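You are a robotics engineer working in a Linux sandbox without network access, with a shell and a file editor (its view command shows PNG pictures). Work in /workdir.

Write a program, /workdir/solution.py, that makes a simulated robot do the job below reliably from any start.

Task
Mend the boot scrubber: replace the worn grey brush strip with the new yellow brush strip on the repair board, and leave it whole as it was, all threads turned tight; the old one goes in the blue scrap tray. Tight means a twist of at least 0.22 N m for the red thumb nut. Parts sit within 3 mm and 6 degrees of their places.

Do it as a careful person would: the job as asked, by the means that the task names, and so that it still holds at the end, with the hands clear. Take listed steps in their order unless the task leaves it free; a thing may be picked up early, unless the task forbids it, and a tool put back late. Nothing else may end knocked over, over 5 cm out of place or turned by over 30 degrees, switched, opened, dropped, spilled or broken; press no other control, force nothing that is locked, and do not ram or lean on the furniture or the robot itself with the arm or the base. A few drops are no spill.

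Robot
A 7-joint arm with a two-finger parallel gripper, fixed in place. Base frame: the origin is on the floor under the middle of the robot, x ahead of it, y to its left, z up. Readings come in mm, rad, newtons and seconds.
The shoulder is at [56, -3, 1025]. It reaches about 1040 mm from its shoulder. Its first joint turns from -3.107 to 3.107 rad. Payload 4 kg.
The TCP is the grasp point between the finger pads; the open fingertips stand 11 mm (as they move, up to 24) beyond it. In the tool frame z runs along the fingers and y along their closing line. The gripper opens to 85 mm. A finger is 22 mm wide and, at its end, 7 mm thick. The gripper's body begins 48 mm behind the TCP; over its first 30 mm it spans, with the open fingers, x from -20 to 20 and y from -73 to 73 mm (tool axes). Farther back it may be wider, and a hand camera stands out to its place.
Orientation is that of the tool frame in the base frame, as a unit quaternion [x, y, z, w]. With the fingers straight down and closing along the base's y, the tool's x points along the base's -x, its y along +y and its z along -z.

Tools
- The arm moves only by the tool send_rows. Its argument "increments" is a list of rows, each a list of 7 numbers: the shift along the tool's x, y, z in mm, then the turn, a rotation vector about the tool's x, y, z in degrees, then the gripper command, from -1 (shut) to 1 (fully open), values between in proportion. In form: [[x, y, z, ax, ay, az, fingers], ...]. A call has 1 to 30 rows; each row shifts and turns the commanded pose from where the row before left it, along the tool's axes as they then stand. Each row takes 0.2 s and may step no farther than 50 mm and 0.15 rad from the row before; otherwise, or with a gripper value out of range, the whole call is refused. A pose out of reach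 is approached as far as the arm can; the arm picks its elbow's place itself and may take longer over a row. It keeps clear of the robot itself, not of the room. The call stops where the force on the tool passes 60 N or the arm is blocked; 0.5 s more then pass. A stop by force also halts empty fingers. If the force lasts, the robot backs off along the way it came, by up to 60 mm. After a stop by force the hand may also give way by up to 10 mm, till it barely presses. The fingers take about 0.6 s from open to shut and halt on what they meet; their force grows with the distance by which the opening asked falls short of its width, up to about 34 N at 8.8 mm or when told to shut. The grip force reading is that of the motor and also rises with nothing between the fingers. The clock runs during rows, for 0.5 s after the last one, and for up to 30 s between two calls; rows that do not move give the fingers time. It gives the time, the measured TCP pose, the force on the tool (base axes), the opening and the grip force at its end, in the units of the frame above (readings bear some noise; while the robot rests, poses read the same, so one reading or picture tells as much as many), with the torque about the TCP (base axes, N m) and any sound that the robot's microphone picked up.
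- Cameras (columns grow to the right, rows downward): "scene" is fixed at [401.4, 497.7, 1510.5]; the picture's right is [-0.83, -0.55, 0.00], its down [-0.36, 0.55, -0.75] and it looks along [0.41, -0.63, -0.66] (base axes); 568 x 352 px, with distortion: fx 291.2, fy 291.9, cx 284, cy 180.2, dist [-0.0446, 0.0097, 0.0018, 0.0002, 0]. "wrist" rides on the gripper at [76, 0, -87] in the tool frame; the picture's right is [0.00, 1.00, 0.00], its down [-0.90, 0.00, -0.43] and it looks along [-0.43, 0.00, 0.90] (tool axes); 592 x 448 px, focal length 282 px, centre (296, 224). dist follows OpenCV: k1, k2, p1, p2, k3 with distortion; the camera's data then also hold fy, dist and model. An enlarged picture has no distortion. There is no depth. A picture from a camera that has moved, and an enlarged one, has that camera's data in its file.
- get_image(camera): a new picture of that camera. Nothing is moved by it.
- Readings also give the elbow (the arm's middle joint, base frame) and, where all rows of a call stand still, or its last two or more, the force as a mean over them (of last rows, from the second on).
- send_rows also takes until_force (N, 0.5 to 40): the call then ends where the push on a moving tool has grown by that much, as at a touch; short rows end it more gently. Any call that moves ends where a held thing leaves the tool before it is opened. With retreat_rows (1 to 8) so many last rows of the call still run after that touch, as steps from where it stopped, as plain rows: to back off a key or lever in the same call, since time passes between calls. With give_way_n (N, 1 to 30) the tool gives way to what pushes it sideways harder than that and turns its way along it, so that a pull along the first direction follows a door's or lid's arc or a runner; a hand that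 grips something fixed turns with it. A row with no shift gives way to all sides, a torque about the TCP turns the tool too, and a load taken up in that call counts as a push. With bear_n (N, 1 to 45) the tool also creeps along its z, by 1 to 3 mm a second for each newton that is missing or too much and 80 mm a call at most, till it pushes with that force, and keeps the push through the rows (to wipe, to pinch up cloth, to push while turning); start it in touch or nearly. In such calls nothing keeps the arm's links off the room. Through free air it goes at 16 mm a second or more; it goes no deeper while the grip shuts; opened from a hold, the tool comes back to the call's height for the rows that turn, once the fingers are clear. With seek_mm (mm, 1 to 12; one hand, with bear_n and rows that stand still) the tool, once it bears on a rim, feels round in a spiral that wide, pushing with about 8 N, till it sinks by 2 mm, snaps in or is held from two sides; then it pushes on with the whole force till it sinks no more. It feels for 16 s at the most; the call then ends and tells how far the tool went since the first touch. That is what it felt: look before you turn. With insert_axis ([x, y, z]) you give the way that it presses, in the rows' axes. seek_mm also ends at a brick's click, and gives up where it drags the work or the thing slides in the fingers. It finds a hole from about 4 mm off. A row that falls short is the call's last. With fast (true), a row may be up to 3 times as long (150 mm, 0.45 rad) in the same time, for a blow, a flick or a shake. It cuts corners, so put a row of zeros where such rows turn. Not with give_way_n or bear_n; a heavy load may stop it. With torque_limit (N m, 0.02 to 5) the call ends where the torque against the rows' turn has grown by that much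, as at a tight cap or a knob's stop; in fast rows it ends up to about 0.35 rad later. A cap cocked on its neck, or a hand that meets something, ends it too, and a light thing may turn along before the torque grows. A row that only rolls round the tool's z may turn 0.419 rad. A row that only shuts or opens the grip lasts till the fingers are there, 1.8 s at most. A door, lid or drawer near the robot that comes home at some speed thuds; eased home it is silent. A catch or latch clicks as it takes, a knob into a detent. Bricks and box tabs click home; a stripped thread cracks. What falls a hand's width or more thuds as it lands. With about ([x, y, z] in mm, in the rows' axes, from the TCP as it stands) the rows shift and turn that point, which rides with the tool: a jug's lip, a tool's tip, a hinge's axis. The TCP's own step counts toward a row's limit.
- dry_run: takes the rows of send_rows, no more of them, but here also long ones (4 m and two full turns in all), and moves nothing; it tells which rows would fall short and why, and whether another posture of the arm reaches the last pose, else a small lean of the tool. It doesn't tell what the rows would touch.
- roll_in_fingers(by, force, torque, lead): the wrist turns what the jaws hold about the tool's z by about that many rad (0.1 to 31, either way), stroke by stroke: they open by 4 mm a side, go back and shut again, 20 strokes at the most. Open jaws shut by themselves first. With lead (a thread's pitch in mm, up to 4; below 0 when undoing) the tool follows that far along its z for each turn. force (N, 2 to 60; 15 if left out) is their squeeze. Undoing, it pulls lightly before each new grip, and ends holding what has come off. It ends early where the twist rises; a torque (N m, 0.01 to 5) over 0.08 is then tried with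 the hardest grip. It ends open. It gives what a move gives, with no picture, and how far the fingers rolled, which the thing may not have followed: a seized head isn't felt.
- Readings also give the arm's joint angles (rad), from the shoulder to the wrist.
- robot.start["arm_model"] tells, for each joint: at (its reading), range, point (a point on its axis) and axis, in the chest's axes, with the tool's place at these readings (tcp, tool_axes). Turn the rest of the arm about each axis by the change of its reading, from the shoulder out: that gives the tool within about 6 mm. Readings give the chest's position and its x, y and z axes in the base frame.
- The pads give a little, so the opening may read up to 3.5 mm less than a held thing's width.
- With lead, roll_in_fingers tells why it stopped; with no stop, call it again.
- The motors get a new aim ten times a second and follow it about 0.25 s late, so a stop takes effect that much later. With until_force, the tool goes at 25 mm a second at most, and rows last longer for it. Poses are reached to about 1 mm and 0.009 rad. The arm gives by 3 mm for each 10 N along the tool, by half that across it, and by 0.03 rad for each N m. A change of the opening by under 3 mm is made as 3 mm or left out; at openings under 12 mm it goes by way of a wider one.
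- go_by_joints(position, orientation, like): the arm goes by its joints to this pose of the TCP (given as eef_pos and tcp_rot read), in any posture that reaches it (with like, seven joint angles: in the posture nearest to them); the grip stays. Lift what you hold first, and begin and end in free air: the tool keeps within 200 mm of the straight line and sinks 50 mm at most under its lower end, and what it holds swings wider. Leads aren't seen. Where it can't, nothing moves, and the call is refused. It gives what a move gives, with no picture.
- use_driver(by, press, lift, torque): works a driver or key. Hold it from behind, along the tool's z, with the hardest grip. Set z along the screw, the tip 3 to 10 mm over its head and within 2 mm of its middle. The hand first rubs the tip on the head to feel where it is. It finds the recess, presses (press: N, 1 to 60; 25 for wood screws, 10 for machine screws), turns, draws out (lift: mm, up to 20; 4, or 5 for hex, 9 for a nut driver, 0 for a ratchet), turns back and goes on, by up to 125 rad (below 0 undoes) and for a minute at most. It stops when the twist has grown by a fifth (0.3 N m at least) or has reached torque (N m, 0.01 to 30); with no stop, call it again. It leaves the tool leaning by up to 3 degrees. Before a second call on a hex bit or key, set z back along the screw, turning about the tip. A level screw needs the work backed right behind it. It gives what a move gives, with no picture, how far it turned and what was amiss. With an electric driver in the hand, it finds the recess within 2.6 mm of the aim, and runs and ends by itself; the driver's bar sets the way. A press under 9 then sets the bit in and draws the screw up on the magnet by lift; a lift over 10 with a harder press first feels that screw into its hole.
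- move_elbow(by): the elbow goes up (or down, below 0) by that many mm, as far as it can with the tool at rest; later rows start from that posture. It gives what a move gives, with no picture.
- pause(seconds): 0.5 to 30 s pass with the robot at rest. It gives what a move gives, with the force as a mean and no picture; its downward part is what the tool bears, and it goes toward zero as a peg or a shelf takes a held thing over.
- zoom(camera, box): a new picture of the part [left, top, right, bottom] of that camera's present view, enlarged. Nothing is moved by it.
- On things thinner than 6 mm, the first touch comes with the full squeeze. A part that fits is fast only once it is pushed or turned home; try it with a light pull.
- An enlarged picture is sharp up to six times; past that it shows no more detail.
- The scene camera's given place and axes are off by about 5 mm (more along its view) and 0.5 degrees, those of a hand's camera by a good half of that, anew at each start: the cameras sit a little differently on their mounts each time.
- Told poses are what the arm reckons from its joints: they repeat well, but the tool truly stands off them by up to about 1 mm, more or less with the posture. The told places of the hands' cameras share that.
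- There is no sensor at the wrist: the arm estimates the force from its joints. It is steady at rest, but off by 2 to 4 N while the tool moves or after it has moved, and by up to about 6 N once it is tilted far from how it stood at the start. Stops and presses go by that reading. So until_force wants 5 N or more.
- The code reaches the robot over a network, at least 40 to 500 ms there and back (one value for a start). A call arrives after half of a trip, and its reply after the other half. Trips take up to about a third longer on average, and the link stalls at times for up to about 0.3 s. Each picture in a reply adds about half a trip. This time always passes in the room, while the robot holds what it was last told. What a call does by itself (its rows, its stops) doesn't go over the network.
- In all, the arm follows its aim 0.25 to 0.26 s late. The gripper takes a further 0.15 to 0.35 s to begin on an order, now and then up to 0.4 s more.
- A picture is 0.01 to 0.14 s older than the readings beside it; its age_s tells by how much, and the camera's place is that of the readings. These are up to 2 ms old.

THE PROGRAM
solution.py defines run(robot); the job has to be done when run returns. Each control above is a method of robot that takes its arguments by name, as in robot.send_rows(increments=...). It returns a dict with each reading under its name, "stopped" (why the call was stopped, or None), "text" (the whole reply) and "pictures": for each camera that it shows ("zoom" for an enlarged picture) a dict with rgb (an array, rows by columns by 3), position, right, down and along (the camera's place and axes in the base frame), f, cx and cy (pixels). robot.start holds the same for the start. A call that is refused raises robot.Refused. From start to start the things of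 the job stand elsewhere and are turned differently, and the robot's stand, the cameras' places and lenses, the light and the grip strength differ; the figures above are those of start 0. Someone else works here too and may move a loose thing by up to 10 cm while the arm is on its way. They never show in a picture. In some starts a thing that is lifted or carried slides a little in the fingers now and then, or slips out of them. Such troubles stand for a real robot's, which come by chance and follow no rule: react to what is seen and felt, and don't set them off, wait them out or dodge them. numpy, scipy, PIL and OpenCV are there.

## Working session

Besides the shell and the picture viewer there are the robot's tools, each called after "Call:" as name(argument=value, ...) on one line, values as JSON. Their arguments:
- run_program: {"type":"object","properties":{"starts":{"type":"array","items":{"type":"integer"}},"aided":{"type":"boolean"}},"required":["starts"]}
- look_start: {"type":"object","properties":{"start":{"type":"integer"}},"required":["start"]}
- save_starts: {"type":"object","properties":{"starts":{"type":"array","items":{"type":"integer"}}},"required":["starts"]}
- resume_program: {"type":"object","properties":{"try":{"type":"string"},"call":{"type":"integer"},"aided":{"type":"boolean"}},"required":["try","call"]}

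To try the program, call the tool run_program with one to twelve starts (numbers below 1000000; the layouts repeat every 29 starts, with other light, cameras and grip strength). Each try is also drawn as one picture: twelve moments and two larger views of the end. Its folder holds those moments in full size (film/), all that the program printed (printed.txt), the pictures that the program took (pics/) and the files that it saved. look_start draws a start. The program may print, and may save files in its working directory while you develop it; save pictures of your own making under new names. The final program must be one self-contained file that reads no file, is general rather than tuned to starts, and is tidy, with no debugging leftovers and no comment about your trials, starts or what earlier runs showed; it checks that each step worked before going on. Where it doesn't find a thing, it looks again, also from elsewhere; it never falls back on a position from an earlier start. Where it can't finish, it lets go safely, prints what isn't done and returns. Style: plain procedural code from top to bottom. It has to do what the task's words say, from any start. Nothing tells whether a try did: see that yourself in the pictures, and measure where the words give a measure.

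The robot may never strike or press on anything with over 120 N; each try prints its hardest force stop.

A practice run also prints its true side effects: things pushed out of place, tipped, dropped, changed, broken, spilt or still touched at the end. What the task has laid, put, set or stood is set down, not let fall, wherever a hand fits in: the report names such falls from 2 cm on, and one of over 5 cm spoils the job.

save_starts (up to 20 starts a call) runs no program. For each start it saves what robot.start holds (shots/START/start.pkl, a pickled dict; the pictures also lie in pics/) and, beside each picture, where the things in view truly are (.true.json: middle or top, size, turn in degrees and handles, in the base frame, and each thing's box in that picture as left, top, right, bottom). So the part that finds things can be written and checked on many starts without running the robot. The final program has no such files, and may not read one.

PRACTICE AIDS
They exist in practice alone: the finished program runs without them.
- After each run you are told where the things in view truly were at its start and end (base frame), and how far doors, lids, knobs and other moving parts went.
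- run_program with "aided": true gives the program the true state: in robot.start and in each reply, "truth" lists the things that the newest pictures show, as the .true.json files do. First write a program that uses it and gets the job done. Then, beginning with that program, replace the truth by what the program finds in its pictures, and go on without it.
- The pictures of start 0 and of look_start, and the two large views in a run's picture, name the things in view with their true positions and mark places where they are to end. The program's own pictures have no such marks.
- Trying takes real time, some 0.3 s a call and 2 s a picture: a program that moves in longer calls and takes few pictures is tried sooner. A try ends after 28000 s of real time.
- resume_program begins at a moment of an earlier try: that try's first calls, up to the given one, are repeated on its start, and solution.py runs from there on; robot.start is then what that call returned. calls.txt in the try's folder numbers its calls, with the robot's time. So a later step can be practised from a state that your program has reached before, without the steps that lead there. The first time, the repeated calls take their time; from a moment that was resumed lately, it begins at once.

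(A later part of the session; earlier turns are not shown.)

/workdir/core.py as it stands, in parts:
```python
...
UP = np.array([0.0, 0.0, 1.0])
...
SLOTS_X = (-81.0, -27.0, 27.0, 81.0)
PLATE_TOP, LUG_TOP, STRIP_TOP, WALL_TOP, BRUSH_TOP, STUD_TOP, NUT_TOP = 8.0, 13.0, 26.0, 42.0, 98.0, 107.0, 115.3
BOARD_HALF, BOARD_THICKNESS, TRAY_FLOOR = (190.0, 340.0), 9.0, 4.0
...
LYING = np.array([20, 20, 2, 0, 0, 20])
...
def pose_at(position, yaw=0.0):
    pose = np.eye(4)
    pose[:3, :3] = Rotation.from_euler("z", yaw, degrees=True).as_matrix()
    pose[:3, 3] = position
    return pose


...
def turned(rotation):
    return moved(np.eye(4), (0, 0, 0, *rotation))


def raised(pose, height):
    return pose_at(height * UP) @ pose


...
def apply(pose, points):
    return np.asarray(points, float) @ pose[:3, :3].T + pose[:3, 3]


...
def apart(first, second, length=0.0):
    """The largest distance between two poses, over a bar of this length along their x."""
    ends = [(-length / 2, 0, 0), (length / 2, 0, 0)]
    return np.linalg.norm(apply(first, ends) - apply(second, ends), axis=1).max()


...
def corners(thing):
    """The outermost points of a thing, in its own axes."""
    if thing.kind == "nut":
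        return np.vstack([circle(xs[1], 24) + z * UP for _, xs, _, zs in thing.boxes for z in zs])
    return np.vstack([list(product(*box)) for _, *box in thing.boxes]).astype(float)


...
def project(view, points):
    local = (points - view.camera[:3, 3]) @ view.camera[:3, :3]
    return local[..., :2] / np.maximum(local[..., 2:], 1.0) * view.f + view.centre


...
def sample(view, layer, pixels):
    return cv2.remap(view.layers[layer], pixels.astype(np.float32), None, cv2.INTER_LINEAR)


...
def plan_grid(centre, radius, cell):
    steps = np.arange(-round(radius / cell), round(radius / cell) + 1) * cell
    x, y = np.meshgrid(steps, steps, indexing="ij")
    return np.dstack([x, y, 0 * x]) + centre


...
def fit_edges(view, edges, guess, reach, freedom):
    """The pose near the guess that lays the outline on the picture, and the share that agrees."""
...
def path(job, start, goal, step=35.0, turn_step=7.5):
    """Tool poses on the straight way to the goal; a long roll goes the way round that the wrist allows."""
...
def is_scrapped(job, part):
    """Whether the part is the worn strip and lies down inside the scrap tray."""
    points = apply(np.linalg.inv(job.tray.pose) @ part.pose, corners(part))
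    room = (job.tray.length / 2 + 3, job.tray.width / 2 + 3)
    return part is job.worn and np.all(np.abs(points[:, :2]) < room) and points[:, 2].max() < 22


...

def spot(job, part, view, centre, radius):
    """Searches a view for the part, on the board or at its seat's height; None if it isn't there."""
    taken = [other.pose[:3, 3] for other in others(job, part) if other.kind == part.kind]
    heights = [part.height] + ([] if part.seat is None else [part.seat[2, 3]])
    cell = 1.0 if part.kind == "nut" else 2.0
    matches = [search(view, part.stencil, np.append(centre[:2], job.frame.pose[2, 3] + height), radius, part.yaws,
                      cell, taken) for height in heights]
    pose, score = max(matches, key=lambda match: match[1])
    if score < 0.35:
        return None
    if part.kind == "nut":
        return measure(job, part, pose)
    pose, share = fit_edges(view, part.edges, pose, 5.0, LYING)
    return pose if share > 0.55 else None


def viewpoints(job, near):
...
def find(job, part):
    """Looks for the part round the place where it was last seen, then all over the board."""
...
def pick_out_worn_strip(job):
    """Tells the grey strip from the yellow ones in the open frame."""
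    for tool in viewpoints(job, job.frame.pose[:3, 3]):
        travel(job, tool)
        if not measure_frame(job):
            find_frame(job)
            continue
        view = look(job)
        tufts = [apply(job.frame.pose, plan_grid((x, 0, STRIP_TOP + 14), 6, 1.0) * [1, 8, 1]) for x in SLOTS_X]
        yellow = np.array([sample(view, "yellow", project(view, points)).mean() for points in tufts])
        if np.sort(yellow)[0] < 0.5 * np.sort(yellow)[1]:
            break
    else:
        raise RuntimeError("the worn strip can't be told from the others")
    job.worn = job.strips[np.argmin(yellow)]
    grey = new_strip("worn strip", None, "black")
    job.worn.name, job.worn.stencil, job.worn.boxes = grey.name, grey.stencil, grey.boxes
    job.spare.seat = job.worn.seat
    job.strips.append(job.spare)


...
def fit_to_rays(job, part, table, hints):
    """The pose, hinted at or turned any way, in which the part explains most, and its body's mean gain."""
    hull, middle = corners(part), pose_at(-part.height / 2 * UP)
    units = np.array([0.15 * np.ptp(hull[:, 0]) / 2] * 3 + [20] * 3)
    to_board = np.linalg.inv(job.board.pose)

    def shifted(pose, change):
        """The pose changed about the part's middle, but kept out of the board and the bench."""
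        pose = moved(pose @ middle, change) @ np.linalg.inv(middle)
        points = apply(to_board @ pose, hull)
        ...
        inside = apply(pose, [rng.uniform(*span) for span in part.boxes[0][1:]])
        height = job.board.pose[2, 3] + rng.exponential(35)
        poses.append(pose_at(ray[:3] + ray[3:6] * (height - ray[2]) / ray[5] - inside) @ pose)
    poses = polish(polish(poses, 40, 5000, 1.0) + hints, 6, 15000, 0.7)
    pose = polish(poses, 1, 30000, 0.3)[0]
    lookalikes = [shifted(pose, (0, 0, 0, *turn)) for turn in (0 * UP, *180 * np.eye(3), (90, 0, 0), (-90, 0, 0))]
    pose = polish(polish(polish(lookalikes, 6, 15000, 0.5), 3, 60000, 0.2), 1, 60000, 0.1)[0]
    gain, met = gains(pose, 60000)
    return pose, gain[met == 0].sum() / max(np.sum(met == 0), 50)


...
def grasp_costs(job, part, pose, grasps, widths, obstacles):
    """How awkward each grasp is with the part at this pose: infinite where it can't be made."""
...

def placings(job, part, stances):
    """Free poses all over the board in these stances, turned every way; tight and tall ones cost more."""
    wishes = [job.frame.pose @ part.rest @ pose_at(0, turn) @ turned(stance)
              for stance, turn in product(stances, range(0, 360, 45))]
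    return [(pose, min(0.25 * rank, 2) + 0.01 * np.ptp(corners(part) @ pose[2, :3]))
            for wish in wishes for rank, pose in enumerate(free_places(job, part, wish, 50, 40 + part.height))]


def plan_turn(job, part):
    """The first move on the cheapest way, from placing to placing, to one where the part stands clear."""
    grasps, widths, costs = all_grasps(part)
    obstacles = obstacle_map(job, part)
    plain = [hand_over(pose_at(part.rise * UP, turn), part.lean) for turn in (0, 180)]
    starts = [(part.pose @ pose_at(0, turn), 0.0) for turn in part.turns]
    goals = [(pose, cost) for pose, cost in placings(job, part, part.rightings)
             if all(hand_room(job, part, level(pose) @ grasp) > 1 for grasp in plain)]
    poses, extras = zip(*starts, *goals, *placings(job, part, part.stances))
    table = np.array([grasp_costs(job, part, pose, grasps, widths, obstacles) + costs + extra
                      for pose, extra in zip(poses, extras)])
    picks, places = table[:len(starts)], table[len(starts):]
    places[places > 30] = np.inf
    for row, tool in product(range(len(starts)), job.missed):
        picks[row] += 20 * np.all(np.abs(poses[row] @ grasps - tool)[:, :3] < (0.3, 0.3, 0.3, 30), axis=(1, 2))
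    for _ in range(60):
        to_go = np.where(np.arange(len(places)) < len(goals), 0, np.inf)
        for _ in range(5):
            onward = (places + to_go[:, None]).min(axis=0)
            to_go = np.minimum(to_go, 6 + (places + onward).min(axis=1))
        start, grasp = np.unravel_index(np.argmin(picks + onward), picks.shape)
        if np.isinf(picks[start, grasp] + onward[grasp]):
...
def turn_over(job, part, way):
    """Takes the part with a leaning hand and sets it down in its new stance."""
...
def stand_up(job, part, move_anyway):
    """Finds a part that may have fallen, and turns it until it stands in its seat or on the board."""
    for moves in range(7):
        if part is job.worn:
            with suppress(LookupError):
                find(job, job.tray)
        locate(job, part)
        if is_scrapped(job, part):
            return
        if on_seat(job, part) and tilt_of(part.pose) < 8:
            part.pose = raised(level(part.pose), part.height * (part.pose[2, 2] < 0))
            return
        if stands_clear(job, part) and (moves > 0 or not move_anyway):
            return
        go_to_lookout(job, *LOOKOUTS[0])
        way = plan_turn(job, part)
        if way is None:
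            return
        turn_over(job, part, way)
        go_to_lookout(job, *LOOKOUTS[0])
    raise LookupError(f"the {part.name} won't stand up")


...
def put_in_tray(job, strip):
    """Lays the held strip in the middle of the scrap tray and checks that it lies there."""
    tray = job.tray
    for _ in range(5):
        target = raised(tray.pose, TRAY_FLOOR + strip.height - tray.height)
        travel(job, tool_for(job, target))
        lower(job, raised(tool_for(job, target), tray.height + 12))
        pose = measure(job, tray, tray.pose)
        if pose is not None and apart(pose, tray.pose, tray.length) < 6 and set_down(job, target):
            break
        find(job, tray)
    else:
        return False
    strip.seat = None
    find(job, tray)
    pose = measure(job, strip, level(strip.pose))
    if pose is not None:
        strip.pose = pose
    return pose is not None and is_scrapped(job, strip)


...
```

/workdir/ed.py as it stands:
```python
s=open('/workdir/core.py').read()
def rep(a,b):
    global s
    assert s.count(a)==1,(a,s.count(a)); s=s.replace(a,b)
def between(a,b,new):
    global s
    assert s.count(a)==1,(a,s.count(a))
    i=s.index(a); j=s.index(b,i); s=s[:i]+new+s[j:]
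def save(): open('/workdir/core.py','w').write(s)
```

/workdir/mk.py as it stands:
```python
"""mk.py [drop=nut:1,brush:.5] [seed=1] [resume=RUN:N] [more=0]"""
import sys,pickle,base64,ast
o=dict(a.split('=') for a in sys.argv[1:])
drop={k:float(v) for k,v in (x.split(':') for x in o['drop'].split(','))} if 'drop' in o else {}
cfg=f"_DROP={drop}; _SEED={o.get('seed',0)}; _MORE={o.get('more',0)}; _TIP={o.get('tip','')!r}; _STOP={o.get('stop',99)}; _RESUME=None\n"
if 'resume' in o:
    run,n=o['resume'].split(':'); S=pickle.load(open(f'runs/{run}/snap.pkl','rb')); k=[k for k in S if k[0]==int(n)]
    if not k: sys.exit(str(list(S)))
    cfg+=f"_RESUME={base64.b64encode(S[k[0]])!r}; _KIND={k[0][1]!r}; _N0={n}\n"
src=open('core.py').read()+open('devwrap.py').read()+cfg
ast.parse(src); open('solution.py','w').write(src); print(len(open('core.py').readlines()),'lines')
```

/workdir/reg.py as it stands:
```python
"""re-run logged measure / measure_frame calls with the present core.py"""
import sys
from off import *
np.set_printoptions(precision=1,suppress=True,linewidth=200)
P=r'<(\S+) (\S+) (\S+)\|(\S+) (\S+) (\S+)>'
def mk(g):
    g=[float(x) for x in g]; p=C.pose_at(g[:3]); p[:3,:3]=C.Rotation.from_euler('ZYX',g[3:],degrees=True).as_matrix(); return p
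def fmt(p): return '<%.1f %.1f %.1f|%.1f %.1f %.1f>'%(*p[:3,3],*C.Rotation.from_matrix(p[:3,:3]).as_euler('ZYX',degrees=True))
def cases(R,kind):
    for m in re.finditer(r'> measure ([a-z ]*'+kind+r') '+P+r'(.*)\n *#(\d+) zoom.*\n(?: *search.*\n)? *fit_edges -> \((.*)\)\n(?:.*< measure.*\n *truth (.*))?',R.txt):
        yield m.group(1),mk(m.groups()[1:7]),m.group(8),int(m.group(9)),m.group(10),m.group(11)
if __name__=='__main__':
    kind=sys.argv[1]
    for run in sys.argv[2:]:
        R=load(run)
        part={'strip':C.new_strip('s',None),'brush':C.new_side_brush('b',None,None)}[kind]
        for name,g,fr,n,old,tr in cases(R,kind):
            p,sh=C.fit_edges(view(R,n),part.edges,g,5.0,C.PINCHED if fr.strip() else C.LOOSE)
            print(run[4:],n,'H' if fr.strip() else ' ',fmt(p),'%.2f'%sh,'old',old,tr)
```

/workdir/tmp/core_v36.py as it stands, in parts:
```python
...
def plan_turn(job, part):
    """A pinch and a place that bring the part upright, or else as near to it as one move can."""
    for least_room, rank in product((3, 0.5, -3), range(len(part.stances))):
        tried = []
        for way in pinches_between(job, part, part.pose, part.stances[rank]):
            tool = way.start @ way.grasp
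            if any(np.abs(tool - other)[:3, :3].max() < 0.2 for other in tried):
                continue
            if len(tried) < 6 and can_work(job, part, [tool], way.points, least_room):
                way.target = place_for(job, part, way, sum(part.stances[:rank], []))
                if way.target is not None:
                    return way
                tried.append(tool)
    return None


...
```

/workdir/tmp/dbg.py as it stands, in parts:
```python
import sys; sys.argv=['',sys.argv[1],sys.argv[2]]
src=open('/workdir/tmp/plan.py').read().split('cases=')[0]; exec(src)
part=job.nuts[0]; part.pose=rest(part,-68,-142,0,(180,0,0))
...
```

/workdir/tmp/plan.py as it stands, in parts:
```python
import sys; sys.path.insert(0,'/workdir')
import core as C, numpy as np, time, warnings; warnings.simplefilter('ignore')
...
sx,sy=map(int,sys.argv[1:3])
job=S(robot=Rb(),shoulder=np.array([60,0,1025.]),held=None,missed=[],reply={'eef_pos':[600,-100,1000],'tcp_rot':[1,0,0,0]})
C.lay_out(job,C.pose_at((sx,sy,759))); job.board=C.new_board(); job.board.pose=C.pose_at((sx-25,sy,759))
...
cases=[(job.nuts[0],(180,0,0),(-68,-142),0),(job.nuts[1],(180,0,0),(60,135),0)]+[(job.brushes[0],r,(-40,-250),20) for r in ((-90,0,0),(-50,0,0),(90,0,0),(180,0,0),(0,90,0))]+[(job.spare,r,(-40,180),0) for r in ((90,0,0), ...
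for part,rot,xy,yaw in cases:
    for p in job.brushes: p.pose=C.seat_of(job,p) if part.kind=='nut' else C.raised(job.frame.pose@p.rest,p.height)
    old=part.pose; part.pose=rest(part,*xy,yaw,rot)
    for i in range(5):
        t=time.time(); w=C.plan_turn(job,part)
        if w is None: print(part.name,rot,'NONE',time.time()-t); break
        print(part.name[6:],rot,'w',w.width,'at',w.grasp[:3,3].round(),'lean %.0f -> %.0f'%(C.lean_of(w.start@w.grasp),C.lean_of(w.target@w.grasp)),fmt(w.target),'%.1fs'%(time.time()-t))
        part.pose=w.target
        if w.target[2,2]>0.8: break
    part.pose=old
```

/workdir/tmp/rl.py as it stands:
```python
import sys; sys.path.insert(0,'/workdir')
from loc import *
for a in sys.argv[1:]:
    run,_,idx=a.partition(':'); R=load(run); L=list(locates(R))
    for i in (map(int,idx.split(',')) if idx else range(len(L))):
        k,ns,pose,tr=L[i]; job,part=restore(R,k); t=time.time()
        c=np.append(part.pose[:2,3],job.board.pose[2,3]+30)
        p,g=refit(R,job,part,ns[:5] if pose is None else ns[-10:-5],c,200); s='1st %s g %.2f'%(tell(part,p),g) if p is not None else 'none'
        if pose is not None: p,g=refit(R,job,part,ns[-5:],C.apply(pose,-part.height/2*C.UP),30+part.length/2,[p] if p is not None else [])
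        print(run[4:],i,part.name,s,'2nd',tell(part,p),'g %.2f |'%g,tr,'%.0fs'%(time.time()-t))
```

```bash
cd /workdir; cp core.py tmp/core_v38.py; cat > tmp/e.py <<'EOF'
import sys; sys.path.insert(0,'/workdir')
from ed import *
rep('''def spot(job, part, view, centre, radius):''','''def yellow_share(view, pose):
    """How much of the bristles of a strip at this pose shows yellow."""
    pixels = project(view, apply(pose, plan_grid(14 * UP, 6, 1.0) * [8, 1, 1]))
    return np.average(sample(view, "yellow", pixels), weights=sample(view, "seen", pixels) + 1e-3)


def spot(job, part, view, centre, radius):''')
rep('''    pose, share = fit_edges(view, part.edges, pose, 5.0, LYING)
    return pose if share > 0.55 else None
''','''    pose, share = fit_edges(view, part.edges, pose, 5.0, LYING)
    other_strip = part.kind == "strip" and (yellow_share(view, pose) > 0.3) == (part is job.worn)
    return pose if share > 0.55 and not other_strip else None
''')
rep('''        tufts = [apply(job.frame.pose, plan_grid((x, 0, STRIP_TOP + 14), 6, 1.0) * [1, 8, 1]) for x in SLOTS_X]
        yellow = np.array([sample(view, "yellow", project(view, points)).mean() for points in tufts])
''','''        yellow = [yellow_share(view, strip.pose) for strip in job.strips]
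''')
rep('''"""The pose, hinted at or turned any way, in which the part explains most, and its body's mean gain."""''',
    '''"""The pose, hinted at or turned any way, in which the part explains most, and how well (up to 1)."""''')
rep('''    return pose, gain[met == 0].sum() / max(np.sum(met == 0), 50)
''','''    body, trim = (gain[met == box].sum() / max(np.sum(met == box), 50) for box in (0, 1))
    return pose, body + min(trim + 0.2, 0)
''')
rep('''def placings(job, part, stances):''','''def in_tray(job, part, turn):
    """The pose in which the part, turned like this, lies in the middle of the scrap tray."""
    points = apply(turn, corners(part))
    foot = np.append((points.min(axis=0) + points.max(axis=0))[:2] / 2, points[:, 2].min())
    return job.tray.pose @ pose_at((TRAY_FLOOR - job.tray.height) * UP - foot) @ turn


def placings(job, part, stances):''')
rep('''def plan_turn(job, part):
    """The first move on the cheapest way, from placing to placing, to one where the part stands clear."""''',
'''def plan_turn(job, part, tried):
    """The first move on the cheapest way, from placing to placing, to where the part stands clear or is scrapped."""''')
rep('''    poses, extras = zip(*starts, *goals, *placings(job, part, part.stances))
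    table = np.array([grasp_costs(job, part, pose, grasps, widths, obstacles) + costs + extra
                      for pose, extra in zip(poses, extras)])
    picks, places = table[:len(starts)], table[len(starts):]
    places[places > 30] = np.inf
''','''    if part is job.worn:
        goals += [(in_tray(job, part, pose_at(0, turn) @ turned(stance)), 0.0)
                  for turn, stance in product(part.turns, [(0, 0, 0)] + part.stances)]
    poses, extras = zip(*starts, *goals, *placings(job, part, part.stances))
    table = np.array([grasp_costs(job, part, pose, grasps, widths, obstacles) + costs + extra
                      for pose, extra in zip(poses, extras)])
    picks, places = table[:len(starts)], table[len(starts):]
    places[places > 30] = np.inf
    places += [[5 * sum(apart(pose, earlier) < 30 for earlier in tried)] for pose in poses[len(starts):]]
''')
rep('''    for moves in range(7):
        if part is job.worn:
            with suppress(LookupError):
                find(job, job.tray)
''','''    tried = []
    for _ in range(7):
        if part is job.worn:
            with suppress(LookupError):
                find(job, job.tray)
                find(job, job.spare)
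''')
rep('''(moves > 0 or not move_anyway)''','''(tried or not move_anyway)''')
rep('''        way = plan_turn(job, part)
        if way is None:
            return
        turn_over(job, part, way)
''','''        way = plan_turn(job, part, tried)
        if way is None and part.pose[2, 2] > 0.94:
            return
        if way is None:
            break
        tried.append(way.target)
        turn_over(job, part, way)
''')
rep('''        target = raised(tray.pose, TRAY_FLOOR + strip.height - tray.height)
''','''        target = in_tray(job, strip, np.eye(4))
''')
save()
EOF
python3 tmp/e.py
sed -i 's/C.plan_turn(job,part)/C.plan_turn(job,part,[])/; s/missed=\[\],/missed=[],worn=None,/' tmp/plan.py
cat > tmp/plan2.py <<'EOF'
import re
src=open('/workdir/tmp/plan.py').read()
src=src[:src.index('cases=')]+'''job.worn=job.strips[1]
cases=[(job.worn,r,xy,yaw) for r in ((90,0,0),(-90,0,0),(131,0,0),(180,0,0)) for xy,yaw in (((-40,-285),0),((-25,278),0),((0,0),50))]
'''+src[src.index('for part,rot,xy,yaw in cases'):].replace("if w.target[2,2]>0.8: break","if w.target[2,2]>0.8 or C.is_scrapped(job,part): break").replace("    for i in range(5):","    if xy==(0,0): part.pose=C.raised(part.pose,46)\n    if xy[1]==278: part.pose=C.raised(C.pose_at((30,0,0))@part.pose,15)\n    print(xy)\n    for i in range(5):").replace('part.name[6:]','""')
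exec(src)
EOF
python3 tmp/plan2.py 700 -140; python3 tmp/rl.py 038_start132 | cut -c1-200
```

```text
(-40, -285)
 (90, 0, 0) w 38 at [ 1. 26.  1.] lean 10 -> 10 <675.0 139.0 781.0|0.0 0.0 90.0> 23.6s
(-25, 278)
 (90, 0, 0) w 38 at [ 0. 22.  1.] lean 0 -> 0 <675.0 139.0 781.0|0.0 0.0 90.0> 20.5s
(0, 0)
 (90, 0, 0) w 38 at [ 0. 22.  1.] lean 0 -> 0 <675.0 139.0 781.0|0.0 0.0 90.0> 20.7s
(-40, -285)
 (-90, 0, 0) w 38 at [ -7. -24.   1.] lean 10 -> 10 <675.0 139.0 781.0|180.0 0.0 -90.0> 21.8s
(-25, 278)
 (-90, 0, 0) w 38 at [ -0. -22.   1.] lean 0 -> 0 <675.0 137.0 781.0|0.0 0.0 -90.0> 21.2s
(0, 0)
 (-90, 0, 0) w 38 at [ -0. -22.   1.] lean 0 -> 0 <675.0 139.0 781.0|180.0 0.0 -90.0> 20.8s
(-40, -285)
 (131, 0, 0) w 36 at [-104.    0.  -28.] lean 62 -> 45 <675.0 138.0 783.0|0.0 0.0 180.0> 21.1s
(-25, 278)
 (131, 0, 0) w 18 at [-96.  26.  -9.] lean 41 -> 0 <675.0 139.0 781.0|0.0 0.0 90.0> 18.4s
(0, 0)
 (131, 0, 0) w 36 at [  0.   0. -22.] lean 49 -> 0 <675.0 138.0 783.0|0.0 0.0 180.0> 16.9s
(-40, -285)
 (180, 0, 0) w 36 at [  1.   0. -25.] lean 10 -> 10 <675.0 138.0 783.0|0.0 0.0 180.0> 16.9s
(-25, 278)
 (180, 0, 0) w 36 at [  0.   0. -22.] lean 0 -> 0 <675.0 138.0 783.0|0.0 0.0 180.0> 16.7s
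(0, 0)
 (180, 0, 0) w 36 at [  0.   0. -22.] lean 0 -> 0 <675.0 138.0 783.0|0.0 0.0 180.0> 16.6s
start132 0 left side brush 1st [ 635.2 -107.   842.4] tilt 0 z 806.2 878.8 g 0.76 2nd [ 635.2 -107.4  842. ] tilt 0 z 805.8 878.3 g 0.75 | [635.0, -107.0, 842.0] 0 [806.0, 878.0] 9s
start132 1 left side brush 1st [ 559.8 -189.7  804.5] tilt 5 z 760.5 849.5 g 0.93 2nd [ 561.2 -188.5  805.9] tilt 174 z 760.1 851.6 g 0.95 | [561.0, -189.0, 803.0] 5 [759.0, 848.0] 9s
start132 2 left side brush 1st [ 560.1 -189.8  803.2] tilt 6 z 757.9 849.6 g 0.94 2nd [ 560.4 -190.4  803.6] tilt 5 z 759.1 848.7 g 0.95 | [561.0, -190.0, 803.0] 5 [759.0, 847.0] 9s
start132 3 left side brush 1st [ 560.6 -187.   795.6] tilt 0 z 758.9 832.3 g 0.96 2nd [ 559.9 -186.8  796.1] tilt 0 z 759.6 832.6 g 0.97 | [560.0, -187.0, 795.0] 0 [759.0, 831.0] 9s
start132 4 left side brush 1st [ 559.1 -191.4  795.5] tilt 3 z 759.0 833.0 g 0.94 2nd [ 560.1 -191.6  796. ] tilt 0 z 759.4 832.8 g 0.97 | [560.0, -191.0, 795.0] 0 [759.0, 831.0] 9s
start132 5 worn strip 1st [702.3 142.7 783.1] tilt 176 z 760.6 807.7 g 0.98 2nd [702.5 143.5 783. ] tilt 177 z 760.3 807.9 g 0.98 | [702.0, 144.0, 784.0] 177 [761.0, 807.0] 8s
start132 6 worn strip 1st [ 599.7 -459.   778.8] tilt 170 z 757.9 800.5 g 0.89 2nd [ 600.  -459.4  778.2] tilt 174 z 757.9 799.0 g 0.91 | [600.0, -461.0, 777.0] 179 [759.0, 796.0] 8s
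start132 7 worn strip 1st [ 601.4 -459.4  778.6] tilt 173 z 757.9 800.0 g 0.91 2nd [ 601.1 -459.7  778.3] tilt 174 z 757.9 799.2 g 0.91 | [602.0, -461.0, 777.0] 179 [759.0, 796.0] 8s
start132 8 worn strip 1st [1007.4 -138.   847.4] tilt 40 z 791.2 888.7 g 0.27 2nd [ 602.8 -424.4  784.3] tilt 135 z 760.8 811.9 g 0.92 | [604.0, -431.0, 777.0] 179 [759.0, 796.0] 7s
start132 9 new strip 1st [ 970.5 -128.8  879. ] tilt 89 z 768.0 989.5 g 0.23 2nd [ 603.4 -428.1  779.2] tilt 168 z 757.9 801.5 g 0.93 | [604.0, -431.0, 777.0] 179 [759.0, 796.0] 7s
start132 10 new strip 1st [650.9  19.9 776.8] tilt 107 z 758.8 799.6 g 0.76 2nd [651.5  21.7 776. ] tilt 99 z 758.3 796.7 g 0.79 | [651.0, 24.0, 777.0] 90 [759.0, 795.0] 8s
start132 11 new strip 1st [673.3 138.9 783.2] tilt 1 z 762.5 803.3 g 0.05 2nd [647.9  27.5 778.1] tilt 2 z 758.2 797.8 g 0.88 | [648.0, 28.0, 777.0] 0 [759.0, 796.0] 9s
start132 12 left side brush 1st [ 546.1 -222.7  795.7] tilt 1 z 759.1 832.7 g 0.95 2nd [ 546.  -222.5  795.9] tilt 0 z 759.7 832.1 g 0.96 | [546.0, -222.0, 795.0] 0 [759.0, 831.0] 11s
start132 13 right side brush 1st [ 700.  -223.5  823.7] tilt 175 z 785.2 860.3 g 0.56 2nd [ 700.7 -223.1  822.7] tilt 5 z 784.0 859.5 g 0.58 | [701.0, -225.0, 821.0] 0 [785.0, 857.0] 11s
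start132 14 right side brush 1st [ 700.  -222.6  823.4] tilt 7 z 784.5 859.8 g 0.59 2nd [ 699.5 -225.   822.1] tilt 1 z 785.4 858.3 g 0.60 | [700.0, -225.0, 821.0] 0 [785.0, 857.0] 10s
```

```bash
cd /workdir; grep -il "crack" runs/*/trace.txt | head; for d in runs/03[5-8]_*; do grep -B1 "> tighten" $d/trace.txt | grep "#" | sed -E 's/.* T \[[^,]*, [^,]*, ([^]]*)\].* g (\S+).*/\1(\2)/' | tr '\n' ' '; done; echo; grep -B3 -A32 "> tighten" runs/038_start133/trace.txt | sed -E 's/ j7 \S+//' | tr -s ' ' | cut -c1-200 | head -40
```

```text
0.02(35.7) -0.17(35.8) -0.28(35.8) -0.23(40.8) -0.43(41.3) 0.21(32.1) 0.17(31.6) -0.04(31.6) 0.23(32.1) -0.16(44.1) -0.01(44.8) -0.26(44.5) -0.11(34.4) -0.2(35.0) -0.34(37.4) -0.4(34.9) -0.28(32.2) -0.26(32.8) 0.0(34.8) 0.0(34.1) -0.34(34.9) -0.55(38.9) -0.21(37.2) -0.06(36.0) -0.17(33.6) -0.32(40.6) -0.2(40.7) 
 > settle <749.1 -185.6 886.5|105.8 0.0 180.0> 0.90
 #445 t888 n1 [0.0, 0.0, 0.0, 0.0, 0.0, 0.0] <749.1 -185.5 885.8|105.5 0.2 -0.3> F [0.1, 1.2, 0.3] T [0.05, 0.01, -0.13] o 33.1 g 34.4 J [2.8, -1.3, 1.7, 0.2, 1.4, 1.8, 2.0]
 #446 t895 n11 [0.0, 0.0, 0.7, 0.0, 0.0, 240.0] <749.0 -185.2 885.1|-126.7 -0.1 0.1> F [1.4, 1.1, -0.2] T [0.01, -0.1, 0.0] o 33.1 g 34.8 J [2.8, -1.3, 1.8, 0.2, 1.3, 1.8, -2.0] stopped in row 11: the
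 > tighten right thumb nut
 > centre_on right thumb nut 45
 #447 t896 n1 [0.0, 0.0, 0.0, 0.0, 0.0, 0.0] <749.0 -185.2 885.1|-126.8 -0.1 0.1> F [-0.8, 0.7, -1.4] T [0.13, -0.21, -0.2] o 46.0 g 0.0 J [2.8, -1.3, 1.8, 0.2, 1.3, 1.8, -2.0]
 #448 t900 n7 [0.0, 0.0, 0.0, 0.0, 0.0, -156.7] <749.0 -184.8 885.5|29.9 -0.1 -0.1> F [1.2, 1.3, 0.1] T [-0.05, 0.21, 0.04] o 46.0 g 0.0 J [2.8, -1.3, 1.7, 0.2, 1.4, 1.8, 0.7]
 > measure right thumb nut <749.1 -185.6 877.5|0.0 0.0 0.0>
 #449 zoom [239, 244, 367, 340]
 search -> (<749.6 -185.6 877.5|0.0 0.0 0.0>,0.89)
 fit_edges -> (<748.6 -185.8 876.6|0.0 -0.0 -0.2>,1.00)
 < measure <748.6 -185.8 876.6|0.0 -0.0 -0.2>
 truth [749.0, -185.0, 867.0] -84.0 0 [859.0, 876.0]
 > settle <748.6 -185.8 885.6|29.9 0.0 180.0> 0.90
 #450 t901 n2 [-0.5, 0.4, -0.1, 0.1, -0.0, -0.0] <748.6 -185.6 885.4|29.5 -0.1 -0.1> F [1.8, 0.2, 0.9] T [0.09, 0.38, 0.08] o 46.0 g 0.1 J [2.8, -1.3, 1.7, 0.2, 1.4, 1.8, 0.7]
 #451 t902 n1 [0.0, 0.0, 0.0, 0.0, 0.0, -3.0] <748.6 -185.6 885.5|32.8 -0.1 -0.1> F [0.6, 0.4, 0.2] T [0.17, 0.11, -0.2] o 46.0 g 0.0 J [2.8, -1.3, 1.7, 0.2, 1.4, 1.8, 0.7]
 #452 t903 n1 [0.0, 0.0, 0.0, 0.0, 0.0, 3.0] <748.6 -185.6 885.5|29.5 -0.1 -0.1> F [1.2, 0.7, 0.3] T [0.06, 0.18, -0.04] o 46.0 g 0.1 J [2.8, -1.3, 1.7, 0.2, 1.4, 1.8, 0.7]
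 #453 t904 n1 [0.0, 0.0, 0.0, 0.0, 0.0, -3.0] <748.6 -185.5 885.5|32.6 -0.1 -0.1> F [0.4, 0.6, 1.3] T [0.17, 0.0, -0.04] o 46.0 g 0.1 J [2.8, -1.3, 1.7, 0.2, 1.4, 1.8, 0.7]
 #454 t905 n1 [0.0, 0.0, 0.0, 0.0, 0.0, 3.0] <748.6 -185.5 885.4|30.0 -0.1 -0.0> F [0.5, 2.1, 0.0] T [-0.26, 0.05, -0.1] o 46.0 g 0.1 J [2.8, -1.3, 1.7, 0.2, 1.4, 1.8, 0.7]
 #455 t906 n1 [0.0, 0.0, 0.0, 0.0, 0.0, -3.0] <748.6 -185.5 885.5|32.6 -0.2 -0.1> F [-1.6, 0.4, 0.3] T [0.09, -0.29, 0.04] o 46.0 g 0.1 J [2.8, -1.3, 1.7, 0.2, 1.4, 1.8, 0.7]
 #456 t907 n1 [0.0, 0.0, 0.0, 0.0, 0.0, 3.0] <748.5 -185.5 885.4|29.7 -0.1 -0.0> F [0.2, 1.6, 0.9] T [0.02, 0.04, 0.08] o 46.0 g 0.0 J [2.8, -1.3, 1.7, 0.2, 1.4, 1.8, 0.7]
 #457 t908 n1 [0.0, 0.0, 0.0, 0.0, 0.0, 0.0] <748.6 -185.6 885.6|29.8 -0.1 -0.1> F [1.0, 1.1, 1.1] T [0.07, 0.07, 0.12] o 33.5 g 34.7 J [2.8, -1.3, 1.7, 0.2, 1.4, 1.8, 0.7]
 #458 t909 n1 [0.0, 0.0, 0.0, 0.0, 0.0, 4.0] <748.6 -185.5 885.6|25.9 -0.1 -0.1> F [0.6, 1.8, -0.3] T [-0.07, 0.0, 0.01] o 33.5 g 34.4 J [2.8, -1.3, 1.7, 0.2, 1.4, 1.8, 0.6]
 #459 t910 n1 [0.0, 0.0, 0.0, 0.0, 0.0, 4.0] <748.6 -185.5 885.6|21.9 -0.1 -0.1> F [0.4, 2.1, 0.5] T [-0.08, 0.12, 0.1] o 33.5 g 34.4 J [2.8, -1.3, 1.7, 0.2, 1.4, 1.8, 0.5]
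 #460 t911 n1 [0.0, 0.0, 0.0, 0.0, 0.0, 4.0] <748.6 -185.5 885.6|17.8 -0.1 -0.1> F [-0.6, 1.0, 0.9] T [0.06, 0.03, -0.01] o 33.5 g 34.8 J [2.8, -1.3, 1.7, 0.2, 1.4, 1.8, 0.5]
 #461 t912 n1 [0.0, 0.0, 0.0, 0.0, 0.0, 4.0] <748.6 -185.4 885.5|13.9 -0.1 -0.1> F [-0.9, 1.6, 0.5] T [-0.13, 0.1, -0.08] o 33.5 g 34.3 J [2.8, -1.3, 1.7, 0.2, 1.4, 1.8, 0.4]
 #462 t913 n1 [0.0, 0.0, 0.0, 0.0, 0.0, 4.0] <748.6 -185.4 885.5|9.8 -0.1 -0.1> F [-0.7, 1.5, 0.4] T [-0.11, 0.02, 0.0] o 33.5 g 34.2 J [2.8, -1.3, 1.7, 0.2, 1.4, 1.8, 0.3]
 #463 t914 n1 [0.0, 0.0, 0.0, 0.0, 0.0, 4.0] <748.6 -185.4 885.5|6.0 -0.1 -0.1> F [0.9, 1.0, -0.1] T [0.3, 0.39, -0.08] o 33.5 g 34.0 J [2.8, -1.3, 1.7, 0.2, 1.4, 1.8, 0.3]
 #464 t915 n1 [0.0, 0.0, 0.0, 0.0, 0.0, 4.0] <748.6 -185.3 885.5|1.6 -0.1 -0.1> F [1.0, 1.4, 1.1] T [-0.02, 0.1, 0.09] o 33.5 g 34.6 J [2.8, -1.3, 1.7, 0.2, 1.4, 1.8, 0.2]
 #465 t916 n1 [0.0, 0.0, 0.0, 0.0, 0.0, 4.0] <748.6 -185.3 885.5|-2.3 -0.0 -0.1> F [-0.9, 1.0, -0.5] T [-0.13, -0.09, 0.11] o 33.5 g 33.9 J [2.8, -1.3, 1.7, 0.2, 1.4, 1.8, 0.1]
 #466 t917 n1 [0.0, 0.0, 0.0, 0.0, 0.0, 4.0] <748.7 -185.3 885.5|-6.3 0.1 -0.1> F [0.2, 0.9, 0.4] T [0.0, -0.2, 0.07] o 33.5 g 34.4 J [2.8, -1.3, 1.7, 0.2, 1.4, 1.8, 0.1]
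 #467 t918 n1 [0.0, 0.0, 0.0, 0.0, 0.0, 4.0] <748.7 -185.2 885.5|-10.3 0.1 -0.1> F [0.0, 0.6, 0.5] T [0.18, -0.13, -0.12] o 33.5 g 34.7 J [2.8, -1.3, 1.7, 0.2, 1.4, 1.8, 0.0]
 #468 t919 n1 [0.0, 0.0, 0.0, 0.0, 0.0, 4.0] <748.8 -185.2 885.5|-14.1 0.2 -0.1> F [-0.6, 0.8, 0.4] T [0.04, 0.12, -0.18] o 33.5 g 34.4 J [2.8, -1.3, 1.7, 0.1, 1.4, 1.8, -0.0]
 #469 t920 n1 [0.0, 0.0, 0.0, 0.0, 0.0, 4.0] <748.8 -185.2 885.5|-18.2 0.2 -0.0> F [-0.6, 2.7, -0.1] T [0.01, 0.0, -0.1] o 33.5 g 34.5 J [2.8, -1.3, 1.7, 0.1, 1.4, 1.8, -0.1]
 #470 t920 n1 [0.0, 0.0, 0.0, 0.0, 0.0, 4.0] <748.8 -185.2 885.4|-22.1 0.2 -0.2> F [-2.3, 1.6, 1.2] T [0.02, -0.02, -0.16] o 33.5 g 34.6 J [2.8, -1.3, 1.7, 0.1, 1.4, 1.8, -0.2]
 #471 t921 n1 [0.0, 0.0, 0.0, 0.0, 0.0, 4.0] <748.8 -185.2 885.4|-26.2 0.2 -0.2> F [-0.7, 0.9, -0.6] T [0.21, 0.18, -0.05] o 33.5 g 34.5 J [2.8, -1.3, 1.7, 0.1, 1.4, 1.8, -0.2]
--
 #495 t967 n2 [0.0, -0.0, -0.7, 0.1, 0.1, 0.0] <748.6 -185.7 883.5|105.0 -0.2 0.1> F [1.0, 0.8, -0.7] T [-0.07, 0.09, -0.11] o 46.0 g 0.0 J [2.8, -1.3, 1.7, 0.1, 1.4, 1.8, 2.0]
 #496 t969 n1 [0.0, 0.0, 0.0, 0.0, 0.0, 0.0] <749.0 -185.8 883.6|105.0 -0.2 0.1> F [2.2, 0.1, -0.7] T [-0.03, -0.05, -0.15] o 33.1 g 34.7 J [2.8, -1.3, 1.7, 0.1, 1.4, 1.8, 2.0]
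 #497 t975 n11 [0.0, 0.0, 0.7, 0.0, 0.0, 240.0] <748.7 -185.2 883.0|-47.1 0.0 0.1> F [2.1, 0.1, -1.0] T [0.08, 0.12, 0.0] o 33.1 g 34.1 J [2.8, -1.3, 1.7, 0.2, 1.4, 1.8, -0.7] stopped in row 8: the togrep: runs/035_start112/trace.txt: No such file or directory
```

```bash
cd /workdir; python3 mk.py drop=strip:1.0 stop=6 seed=7
```

```text
1579 lines
```

Call:
run_program(starts=[138,139,140,141,142,143], aided=true)

```text
start 138: the program ran to its end; ended at 584 s after 327 calls; force stops 0; side effects: bs worn was dropped, not set down; picture: runs/039_start138/film.png
truly, at the start (base frame, mm): yellow brush strip middle [619.0, -190.0, 786.0], turned -90.0 degrees; yellow brush strip middle [688.0, -34.0, 778.0], turned 177.0 degrees; yellow brush strip middle [727.0, -190.0, 786.0], turned -90.0 degrees; yellow brush strip middle [781.0, -190.0, 786.0], turned -90.0 degrees; black side brush middle [700.0, -106.0, 821.0], turned -90.0 degrees; black side brush middle [700.0, -275.0, 821.0], turned 90.0 degrees; red thumb nut middle [700.0, -95.0, 865.0], turned -90.0 degrees; red thumb nut middle [700.0, -285.0, 865.0], turned -90.0 degrees; worn grey brush strip middle [673.0, -190.0, 785.0], turned -90.0 degrees; scrap tray top [670.0, 59.0, 763.0], turned 84.0 degrees
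truly, at the end (base frame, mm): yellow brush strip middle [618.0, -190.0, 786.0], turned -90.0 degrees; yellow brush strip middle [674.0, -191.0, 786.0], turned 90.0 degrees; yellow brush strip middle [728.0, -190.0, 786.0], turned -90.0 degrees; yellow brush strip middle [781.0, -190.0, 786.0], turned -90.0 degrees; black side brush middle [547.0, -256.0, 795.0], turned 0.0 degrees; black side brush middle [661.0, -424.0, 795.0], turned 90.0 degrees; red thumb nut middle [557.0, -124.0, 767.0], turned 154.0 degrees; red thumb nut middle [666.0, -369.0, 767.0], turned 21.0 degrees; worn grey brush strip middle [668.0, 40.0, 781.0], turned -7.0 degrees; scrap tray top [670.0, 58.0, 763.0], turned 84.0 degrees; boot scrubber frame middle [700.0, -190.0, 813.0], turned -90.0 degrees; repair board middle [675.0, -190.0, 754.0], turned -90.0 degrees; blue scrap tray middle [670.0, 58.0, 774.0], turned 84.0 degrees
test drop worn strip <668.9 58.5 876.1|173.7 -0.0 0.0>
Trying again: the worn strip was dropped.
test drop new strip <672.6 -189.4 847.6|-90.1 0.2 -0.1>
Trying again: the new strip was dropped.
Stopped: test end. Not done: put back the side brushes; screw on and tighten the thumb nuts; check the scrubber.
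calls 327 time 583.9

start 139: the program ran to its end; ended at 644 s after 347 calls; force stops 0; side effects: none; picture: runs/039_start139/film.png
truly, at the start (base frame, mm): yellow brush strip middle [519.0, -140.0, 786.0], turned -90.0 degrees; yellow brush strip middle [499.0, 55.0, 778.0], turned -5.0 degrees; yellow brush strip middle [627.0, -140.0, 786.0], turned -90.0 degrees; yellow brush strip middle [681.0, -140.0, 786.0], turned -90.0 degrees; black side brush middle [600.0, -56.0, 821.0], turned -90.0 degrees; black side brush middle [600.0, -225.0, 821.0], turned 90.0 degrees; red thumb nut middle [600.0, -45.0, 865.0], turned -90.0 degrees; red thumb nut middle [600.0, -235.0, 865.0], turned -90.0 degrees; worn grey brush strip middle [573.0, -140.0, 785.0], turned -90.0 degrees; scrap tray top [575.0, 138.0, 763.0], turned -90.0 degrees; yellow duster middle [498.0, 329.0, 767.0], its own corners [[406.0, 363.0, 751.0], [408.0, 280.0, 759.0], [590.0, 327.0, 751.0], [509.0, 434.0, 751.0]], 28% lying open; blue scrap tray middle [575.0, 138.0, 774.0], turned -90.0 degrees; black polish lid middle [710.0, 260.0, 764.0], turned -80.0 degrees; canvas white lid middle [700.0, 360.0, 764.0], turned -105.0 degrees; black polish tin middle [710.0, 260.0, 758.0], turned -80.0 degrees; canvas white tin middle [700.0, 360.0, 758.0], turned -105.0 degrees
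truly, at the end (base frame, mm): yellow brush strip middle [519.0, -141.0, 786.0], turned -90.0 degrees; yellow brush strip middle [574.0, -141.0, 786.0], turned -90.0 degrees; yellow brush strip middle [627.0, -140.0, 786.0], turned -90.0 degrees; yellow brush strip middle [681.0, -140.0, 786.0], turned -90.0 degrees; black side brush middle [446.0, -204.0, 795.0], turned 0.0 degrees; black side brush middle [561.0, -374.0, 795.0], turned 90.0 degrees; red thumb nut middle [456.0, -75.0, 767.0], turned -81.0 degrees; red thumb nut middle [571.0, -320.0, 767.0], turned 7.0 degrees; worn grey brush strip middle [575.0, 138.0, 781.0], turned 0.0 degrees; scrap tray top [575.0, 138.0, 763.0], turned -90.0 degrees; boot scrubber frame middle [600.0, -140.0, 813.0], turned -90.0 degrees; repair board middle [575.0, -140.0, 754.0], turned -90.0 degrees; blue scrap tray middle [575.0, 138.0, 774.0], turned -90.0 degrees
test drop worn strip <574.4 -140.9 825.2|89.7 -0.1 0.2>
Trying again: the worn strip was dropped.
test drop new strip <499.1 54.6 850.5|-5.3 -0.1 -0.3>
Trying again: the new strip was dropped.
Stopped: test end. Not done: put back the side brushes; screw on and tighten the thumb nuts; check the scrubber.
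calls 347 time 643.5

start 140: the program ran to its end; ended at 743 s after 392 calls; force stops 0; side effects: none; picture: runs/039_start140/film.png
truly, at the start (base frame, mm): yellow brush strip middle [619.0, -90.0, 786.0], turned -90.0 degrees; yellow brush strip middle [675.0, 85.0, 778.0], turned 0.0 degrees; yellow brush strip middle [727.0, -90.0, 786.0], turned -90.0 degrees; yellow brush strip middle [781.0, -90.0, 786.0], turned -90.0 degrees; black side brush middle [700.0, -5.0, 821.0], turned -90.0 degrees; black side brush middle [700.0, -175.0, 821.0], turned 90.0 degrees; red thumb nut middle [700.0, 5.0, 865.0], turned -90.0 degrees; red thumb nut middle [700.0, -185.0, 865.0], turned -90.0 degrees; worn grey brush strip middle [673.0, -90.0, 785.0], turned -90.0 degrees; scrap tray top [675.0, 188.0, 763.0], turned -90.0 degrees; yellow duster middle [598.0, 379.0, 767.0], its own corners [[506.0, 413.0, 751.0], [508.0, 330.0, 759.0], [690.0, 377.0, 751.0], [609.0, 485.0, 751.0]], 28% lying open; blue scrap tray middle [675.0, 188.0, 774.0], turned -90.0 degrees
truly, at the end (base frame, mm): yellow brush strip middle [618.0, -90.0, 786.0], turned -90.0 degrees; yellow brush strip middle [673.0, -90.0, 786.0], turned -90.0 degrees; yellow brush strip middle [728.0, -90.0, 786.0], turned -90.0 degrees; yellow brush strip middle [781.0, -90.0, 786.0], turned -90.0 degrees; black side brush middle [547.0, -155.0, 795.0], turned 0.0 degrees; black side brush middle [661.0, -325.0, 795.0], turned 90.0 degrees; red thumb nut middle [556.0, -25.0, 767.0], turned 14.0 degrees; red thumb nut middle [666.0, -271.0, 767.0], turned 135.0 degrees; worn grey brush strip middle [676.0, 188.0, 781.0], turned 180.0 degrees; scrap tray top [675.0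, 188.0, 763.0], turned -90.0 degrees; boot scrubber frame middle [700.0, -90.0, 813.0], turned -90.0 degrees; repair board middle [675.0, -90.0, 754.0], turned -90.0 degrees; blue scrap tray middle [675.0, 188.0, 774.0], turned -90.0 degrees
test drop worn strip <671.6 -1.0 911.8|118.7 -5.1 0.8>
Trying again: the worn strip was dropped.
test drop new strip <673.6 84.9 835.5|0.2 0.1 -0.0>
Trying again: the new strip was dropped.
Stopped: test end. Not done: put back the side brushes; screw on and tighten the thumb nuts; check the scrubber.
calls 392 time 743.2

start 141: the program ran to its end; ended at 2507 s after 1514 calls; force stops 0; side effects: none; picture: runs/039_start141/film.png
truly, at the start (base frame, mm): yellow brush strip middle [569.0, -90.0, 786.0], turned -90.0 degrees; yellow brush strip middle [573.0, 110.0, 778.0], turned -1.0 degrees; yellow brush strip middle [677.0, -90.0, 786.0], turned -90.0 degrees; yellow brush strip middle [731.0, -90.0, 786.0], turned -90.0 degrees; black side brush middle [650.0, -5.0, 821.0], turned -90.0 degrees; black side brush middle [650.0, -175.0, 821.0], turned 90.0 degrees; red thumb nut middle [650.0, 5.0, 865.0], turned -90.0 degrees; red thumb nut middle [650.0, -185.0, 865.0], turned -90.0 degrees; worn grey brush strip middle [623.0, -90.0, 785.0], turned -90.0 degrees; scrap tray top [625.0, 188.0, 763.0], turned -90.0 degrees; repair board middle [625.0, -90.0, 754.0], turned -90.0 degrees; boot scrubber frame middle [650.0, -90.0, 813.0], turned -90.0 degrees
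truly, at the end (base frame, mm): yellow brush strip middle [568.0, -93.0, 786.0], turned -90.0 degrees; yellow brush strip middle [552.0, -408.0, 778.0], turned -180.0 degrees; yellow brush strip middle [676.0, -93.0, 786.0], turned -90.0 degrees; yellow brush strip middle [730.0, -93.0, 786.0], turned -90.0 degrees; black side brush middle [497.0, -157.0, 795.0], turned 1.0 degrees; black side brush middle [612.0, -327.0, 795.0], turned 90.0 degrees; red thumb nut middle [506.0, -28.0, 767.0], turned 139.0 degrees; red thumb nut middle [617.0, -273.0, 767.0], turned 13.0 degrees; worn grey brush strip middle [624.0, 186.0, 781.0], turned 0.0 degrees; scrap tray top [624.0, 186.0, 763.0], turned -90.0 degrees; boot scrubber frame middle [649.0, -93.0, 813.0], turned -90.0 degrees; repair board middle [624.0, -92.0, 754.0], turned -90.0 degrees; blue scrap tray middle [624.0, 186.0, 774.0], turned -90.0 degrees
test drop worn strip <622.0 -90.6 899.5|89.7 0.0 0.0>
Trying again: the worn strip was dropped.
test drop new strip <571.8 109.9 903.8|-0.9 0.4 5.9>
Trying again: the new strip was dropped.
Stopped: the new strip couldn't be put in its place. Not done: fit the new strip; put back the side brushes; screw on and tighten the thumb nuts; check the scrubber.
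calls 1514 time 2506.9

start 142: the program ran to its end; ended at 709 s after 390 calls; force stops 0; side effects: none; picture: runs/039_start142/film.png
truly, at the start (base frame, mm): yellow brush strip middle [569.0, -40.0, 786.0], turned -90.0 degrees; yellow brush strip middle [592.0, 140.0, 778.0], turned 0.0 degrees; yellow brush strip middle [677.0, -40.0, 786.0], turned -90.0 degrees; yellow brush strip middle [731.0, -40.0, 786.0], turned -90.0 degrees; black side brush middle [650.0, 44.0, 821.0], turned -90.0 degrees; black side brush middle [650.0, -125.0, 821.0], turned 90.0 degrees; red thumb nut middle [650.0, 55.0, 865.0], turned -90.0 degrees; red thumb nut middle [650.0, -135.0, 865.0], turned -90.0 degrees; worn grey brush strip middle [623.0, -40.0, 785.0], turned -90.0 degrees; scrap tray top [625.0, 238.0, 763.0], turned -90.0 degrees
truly, at the end (base frame, mm): yellow brush strip middle [568.0, -40.0, 786.0], turned -90.0 degrees; yellow brush strip middle [624.0, -41.0, 786.0], turned -90.0 degrees; yellow brush strip middle [678.0, -40.0, 786.0], turned -90.0 degrees; yellow brush strip middle [731.0, -40.0, 786.0], turned -90.0 degrees; black side brush middle [498.0, -104.0, 795.0], turned 0.0 degrees; black side brush middle [612.0, -275.0, 795.0], turned 90.0 degrees; red thumb nut middle [508.0, 25.0, 767.0], turned 6.0 degrees; red thumb nut middle [622.0, -220.0, 767.0], turned 137.0 degrees; worn grey brush strip middle [624.0, 238.0, 781.0], turned 0.0 degrees; scrap tray top [625.0, 238.0, 763.0], turned -90.0 degrees; boot scrubber frame middle [650.0, -40.0, 813.0], turned -90.0 degrees; repair board middle [625.0, -40.0, 754.0], turned -90.0 degrees; blue scrap tray middle [625.0, 238.0, 774.0], turned -90.0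 degrees
test drop worn strip <622.4 -39.2 841.0|90.2 -0.0 0.1>
Trying again: the worn strip was dropped.
test drop new strip <616.8 -5.4 912.1|-73.4 3.1 -1.1>
Trying again: the new strip was dropped.
Stopped: test end. Not done: put back the side brushes; screw on and tighten the thumb nuts; check the scrubber.
calls 390 time 708.6

start 143: the program ran to its end; ended at 694 s after 388 calls; force stops 0; side effects: none; picture: runs/039_start143/film.png
truly, at the start (base frame, mm): yellow brush strip middle [619.0, -90.0, 786.0], turned -90.0 degrees; yellow brush strip middle [675.0, 85.0, 778.0], turned 0.0 degrees; yellow brush strip middle [727.0, -90.0, 786.0], turned -90.0 degrees; yellow brush strip middle [781.0, -90.0, 786.0], turned -90.0 degrees; black side brush middle [700.0, -6.0, 821.0], turned -90.0 degrees; black side brush middle [700.0, -175.0, 821.0], turned 90.0 degrees; red thumb nut middle [700.0, 5.0, 865.0], turned -90.0 degrees; red thumb nut middle [700.0, -185.0, 865.0], turned -90.0 degrees; worn grey brush strip middle [673.0, -90.0, 785.0], turned -90.0 degrees; scrap tray top [675.0, 188.0, 763.0], turned -90.0 degrees; yellow duster middle [598.0, 379.0, 767.0], its own corners [[506.0, 413.0, 751.0], [509.0, 330.0, 759.0], [690.0, 377.0, 751.0], [609.0, 484.0, 751.0]], 28% lying open; blue scrap tray middle [675.0, 188.0, 774.0], turned -90.0 degrees
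truly, at the end (base frame, mm): yellow brush strip middle [618.0, -90.0, 786.0], turned -90.0 degrees; yellow brush strip middle [672.0, -90.0, 786.0], turned -90.0 degrees; yellow brush strip middle [727.0, -90.0, 786.0], turned -90.0 degrees; yellow brush strip middle [781.0, -90.0, 786.0], turned -90.0 degrees; black side brush middle [548.0, -154.0, 795.0], turned 0.0 degrees; black side brush middle [662.0, -324.0, 795.0], turned 90.0 degrees; red thumb nut middle [553.0, -24.0, 767.0], turned 137.0 degrees; red thumb nut middle [667.0, -269.0, 767.0], turned 135.0 degrees; worn grey brush strip middle [674.0, 187.0, 781.0], turned 0.0 degrees; scrap tray top [675.0, 188.0, 763.0], turned -90.0 degrees; boot scrubber frame middle [700.0, -90.0, 813.0], turned -90.0 degrees; repair board middle [675.0, -90.0, 754.0], turned -90.0 degrees; blue scrap tray middle [675.0, 188.0, 774.0], turned -90.0 degrees
test drop worn strip <672.5 -60.0 910.8|99.5 -2.3 0.7>
Trying again: the worn strip was dropped.
test drop new strip <671.5 -89.6 861.3|-89.7 0.1 0.2>
Trying again: the new strip was dropped.
Stopped: test end. Not done: put back the side brushes; screw on and tighten the thumb nuts; check the scrubber.
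calls 388 time 694.4
```

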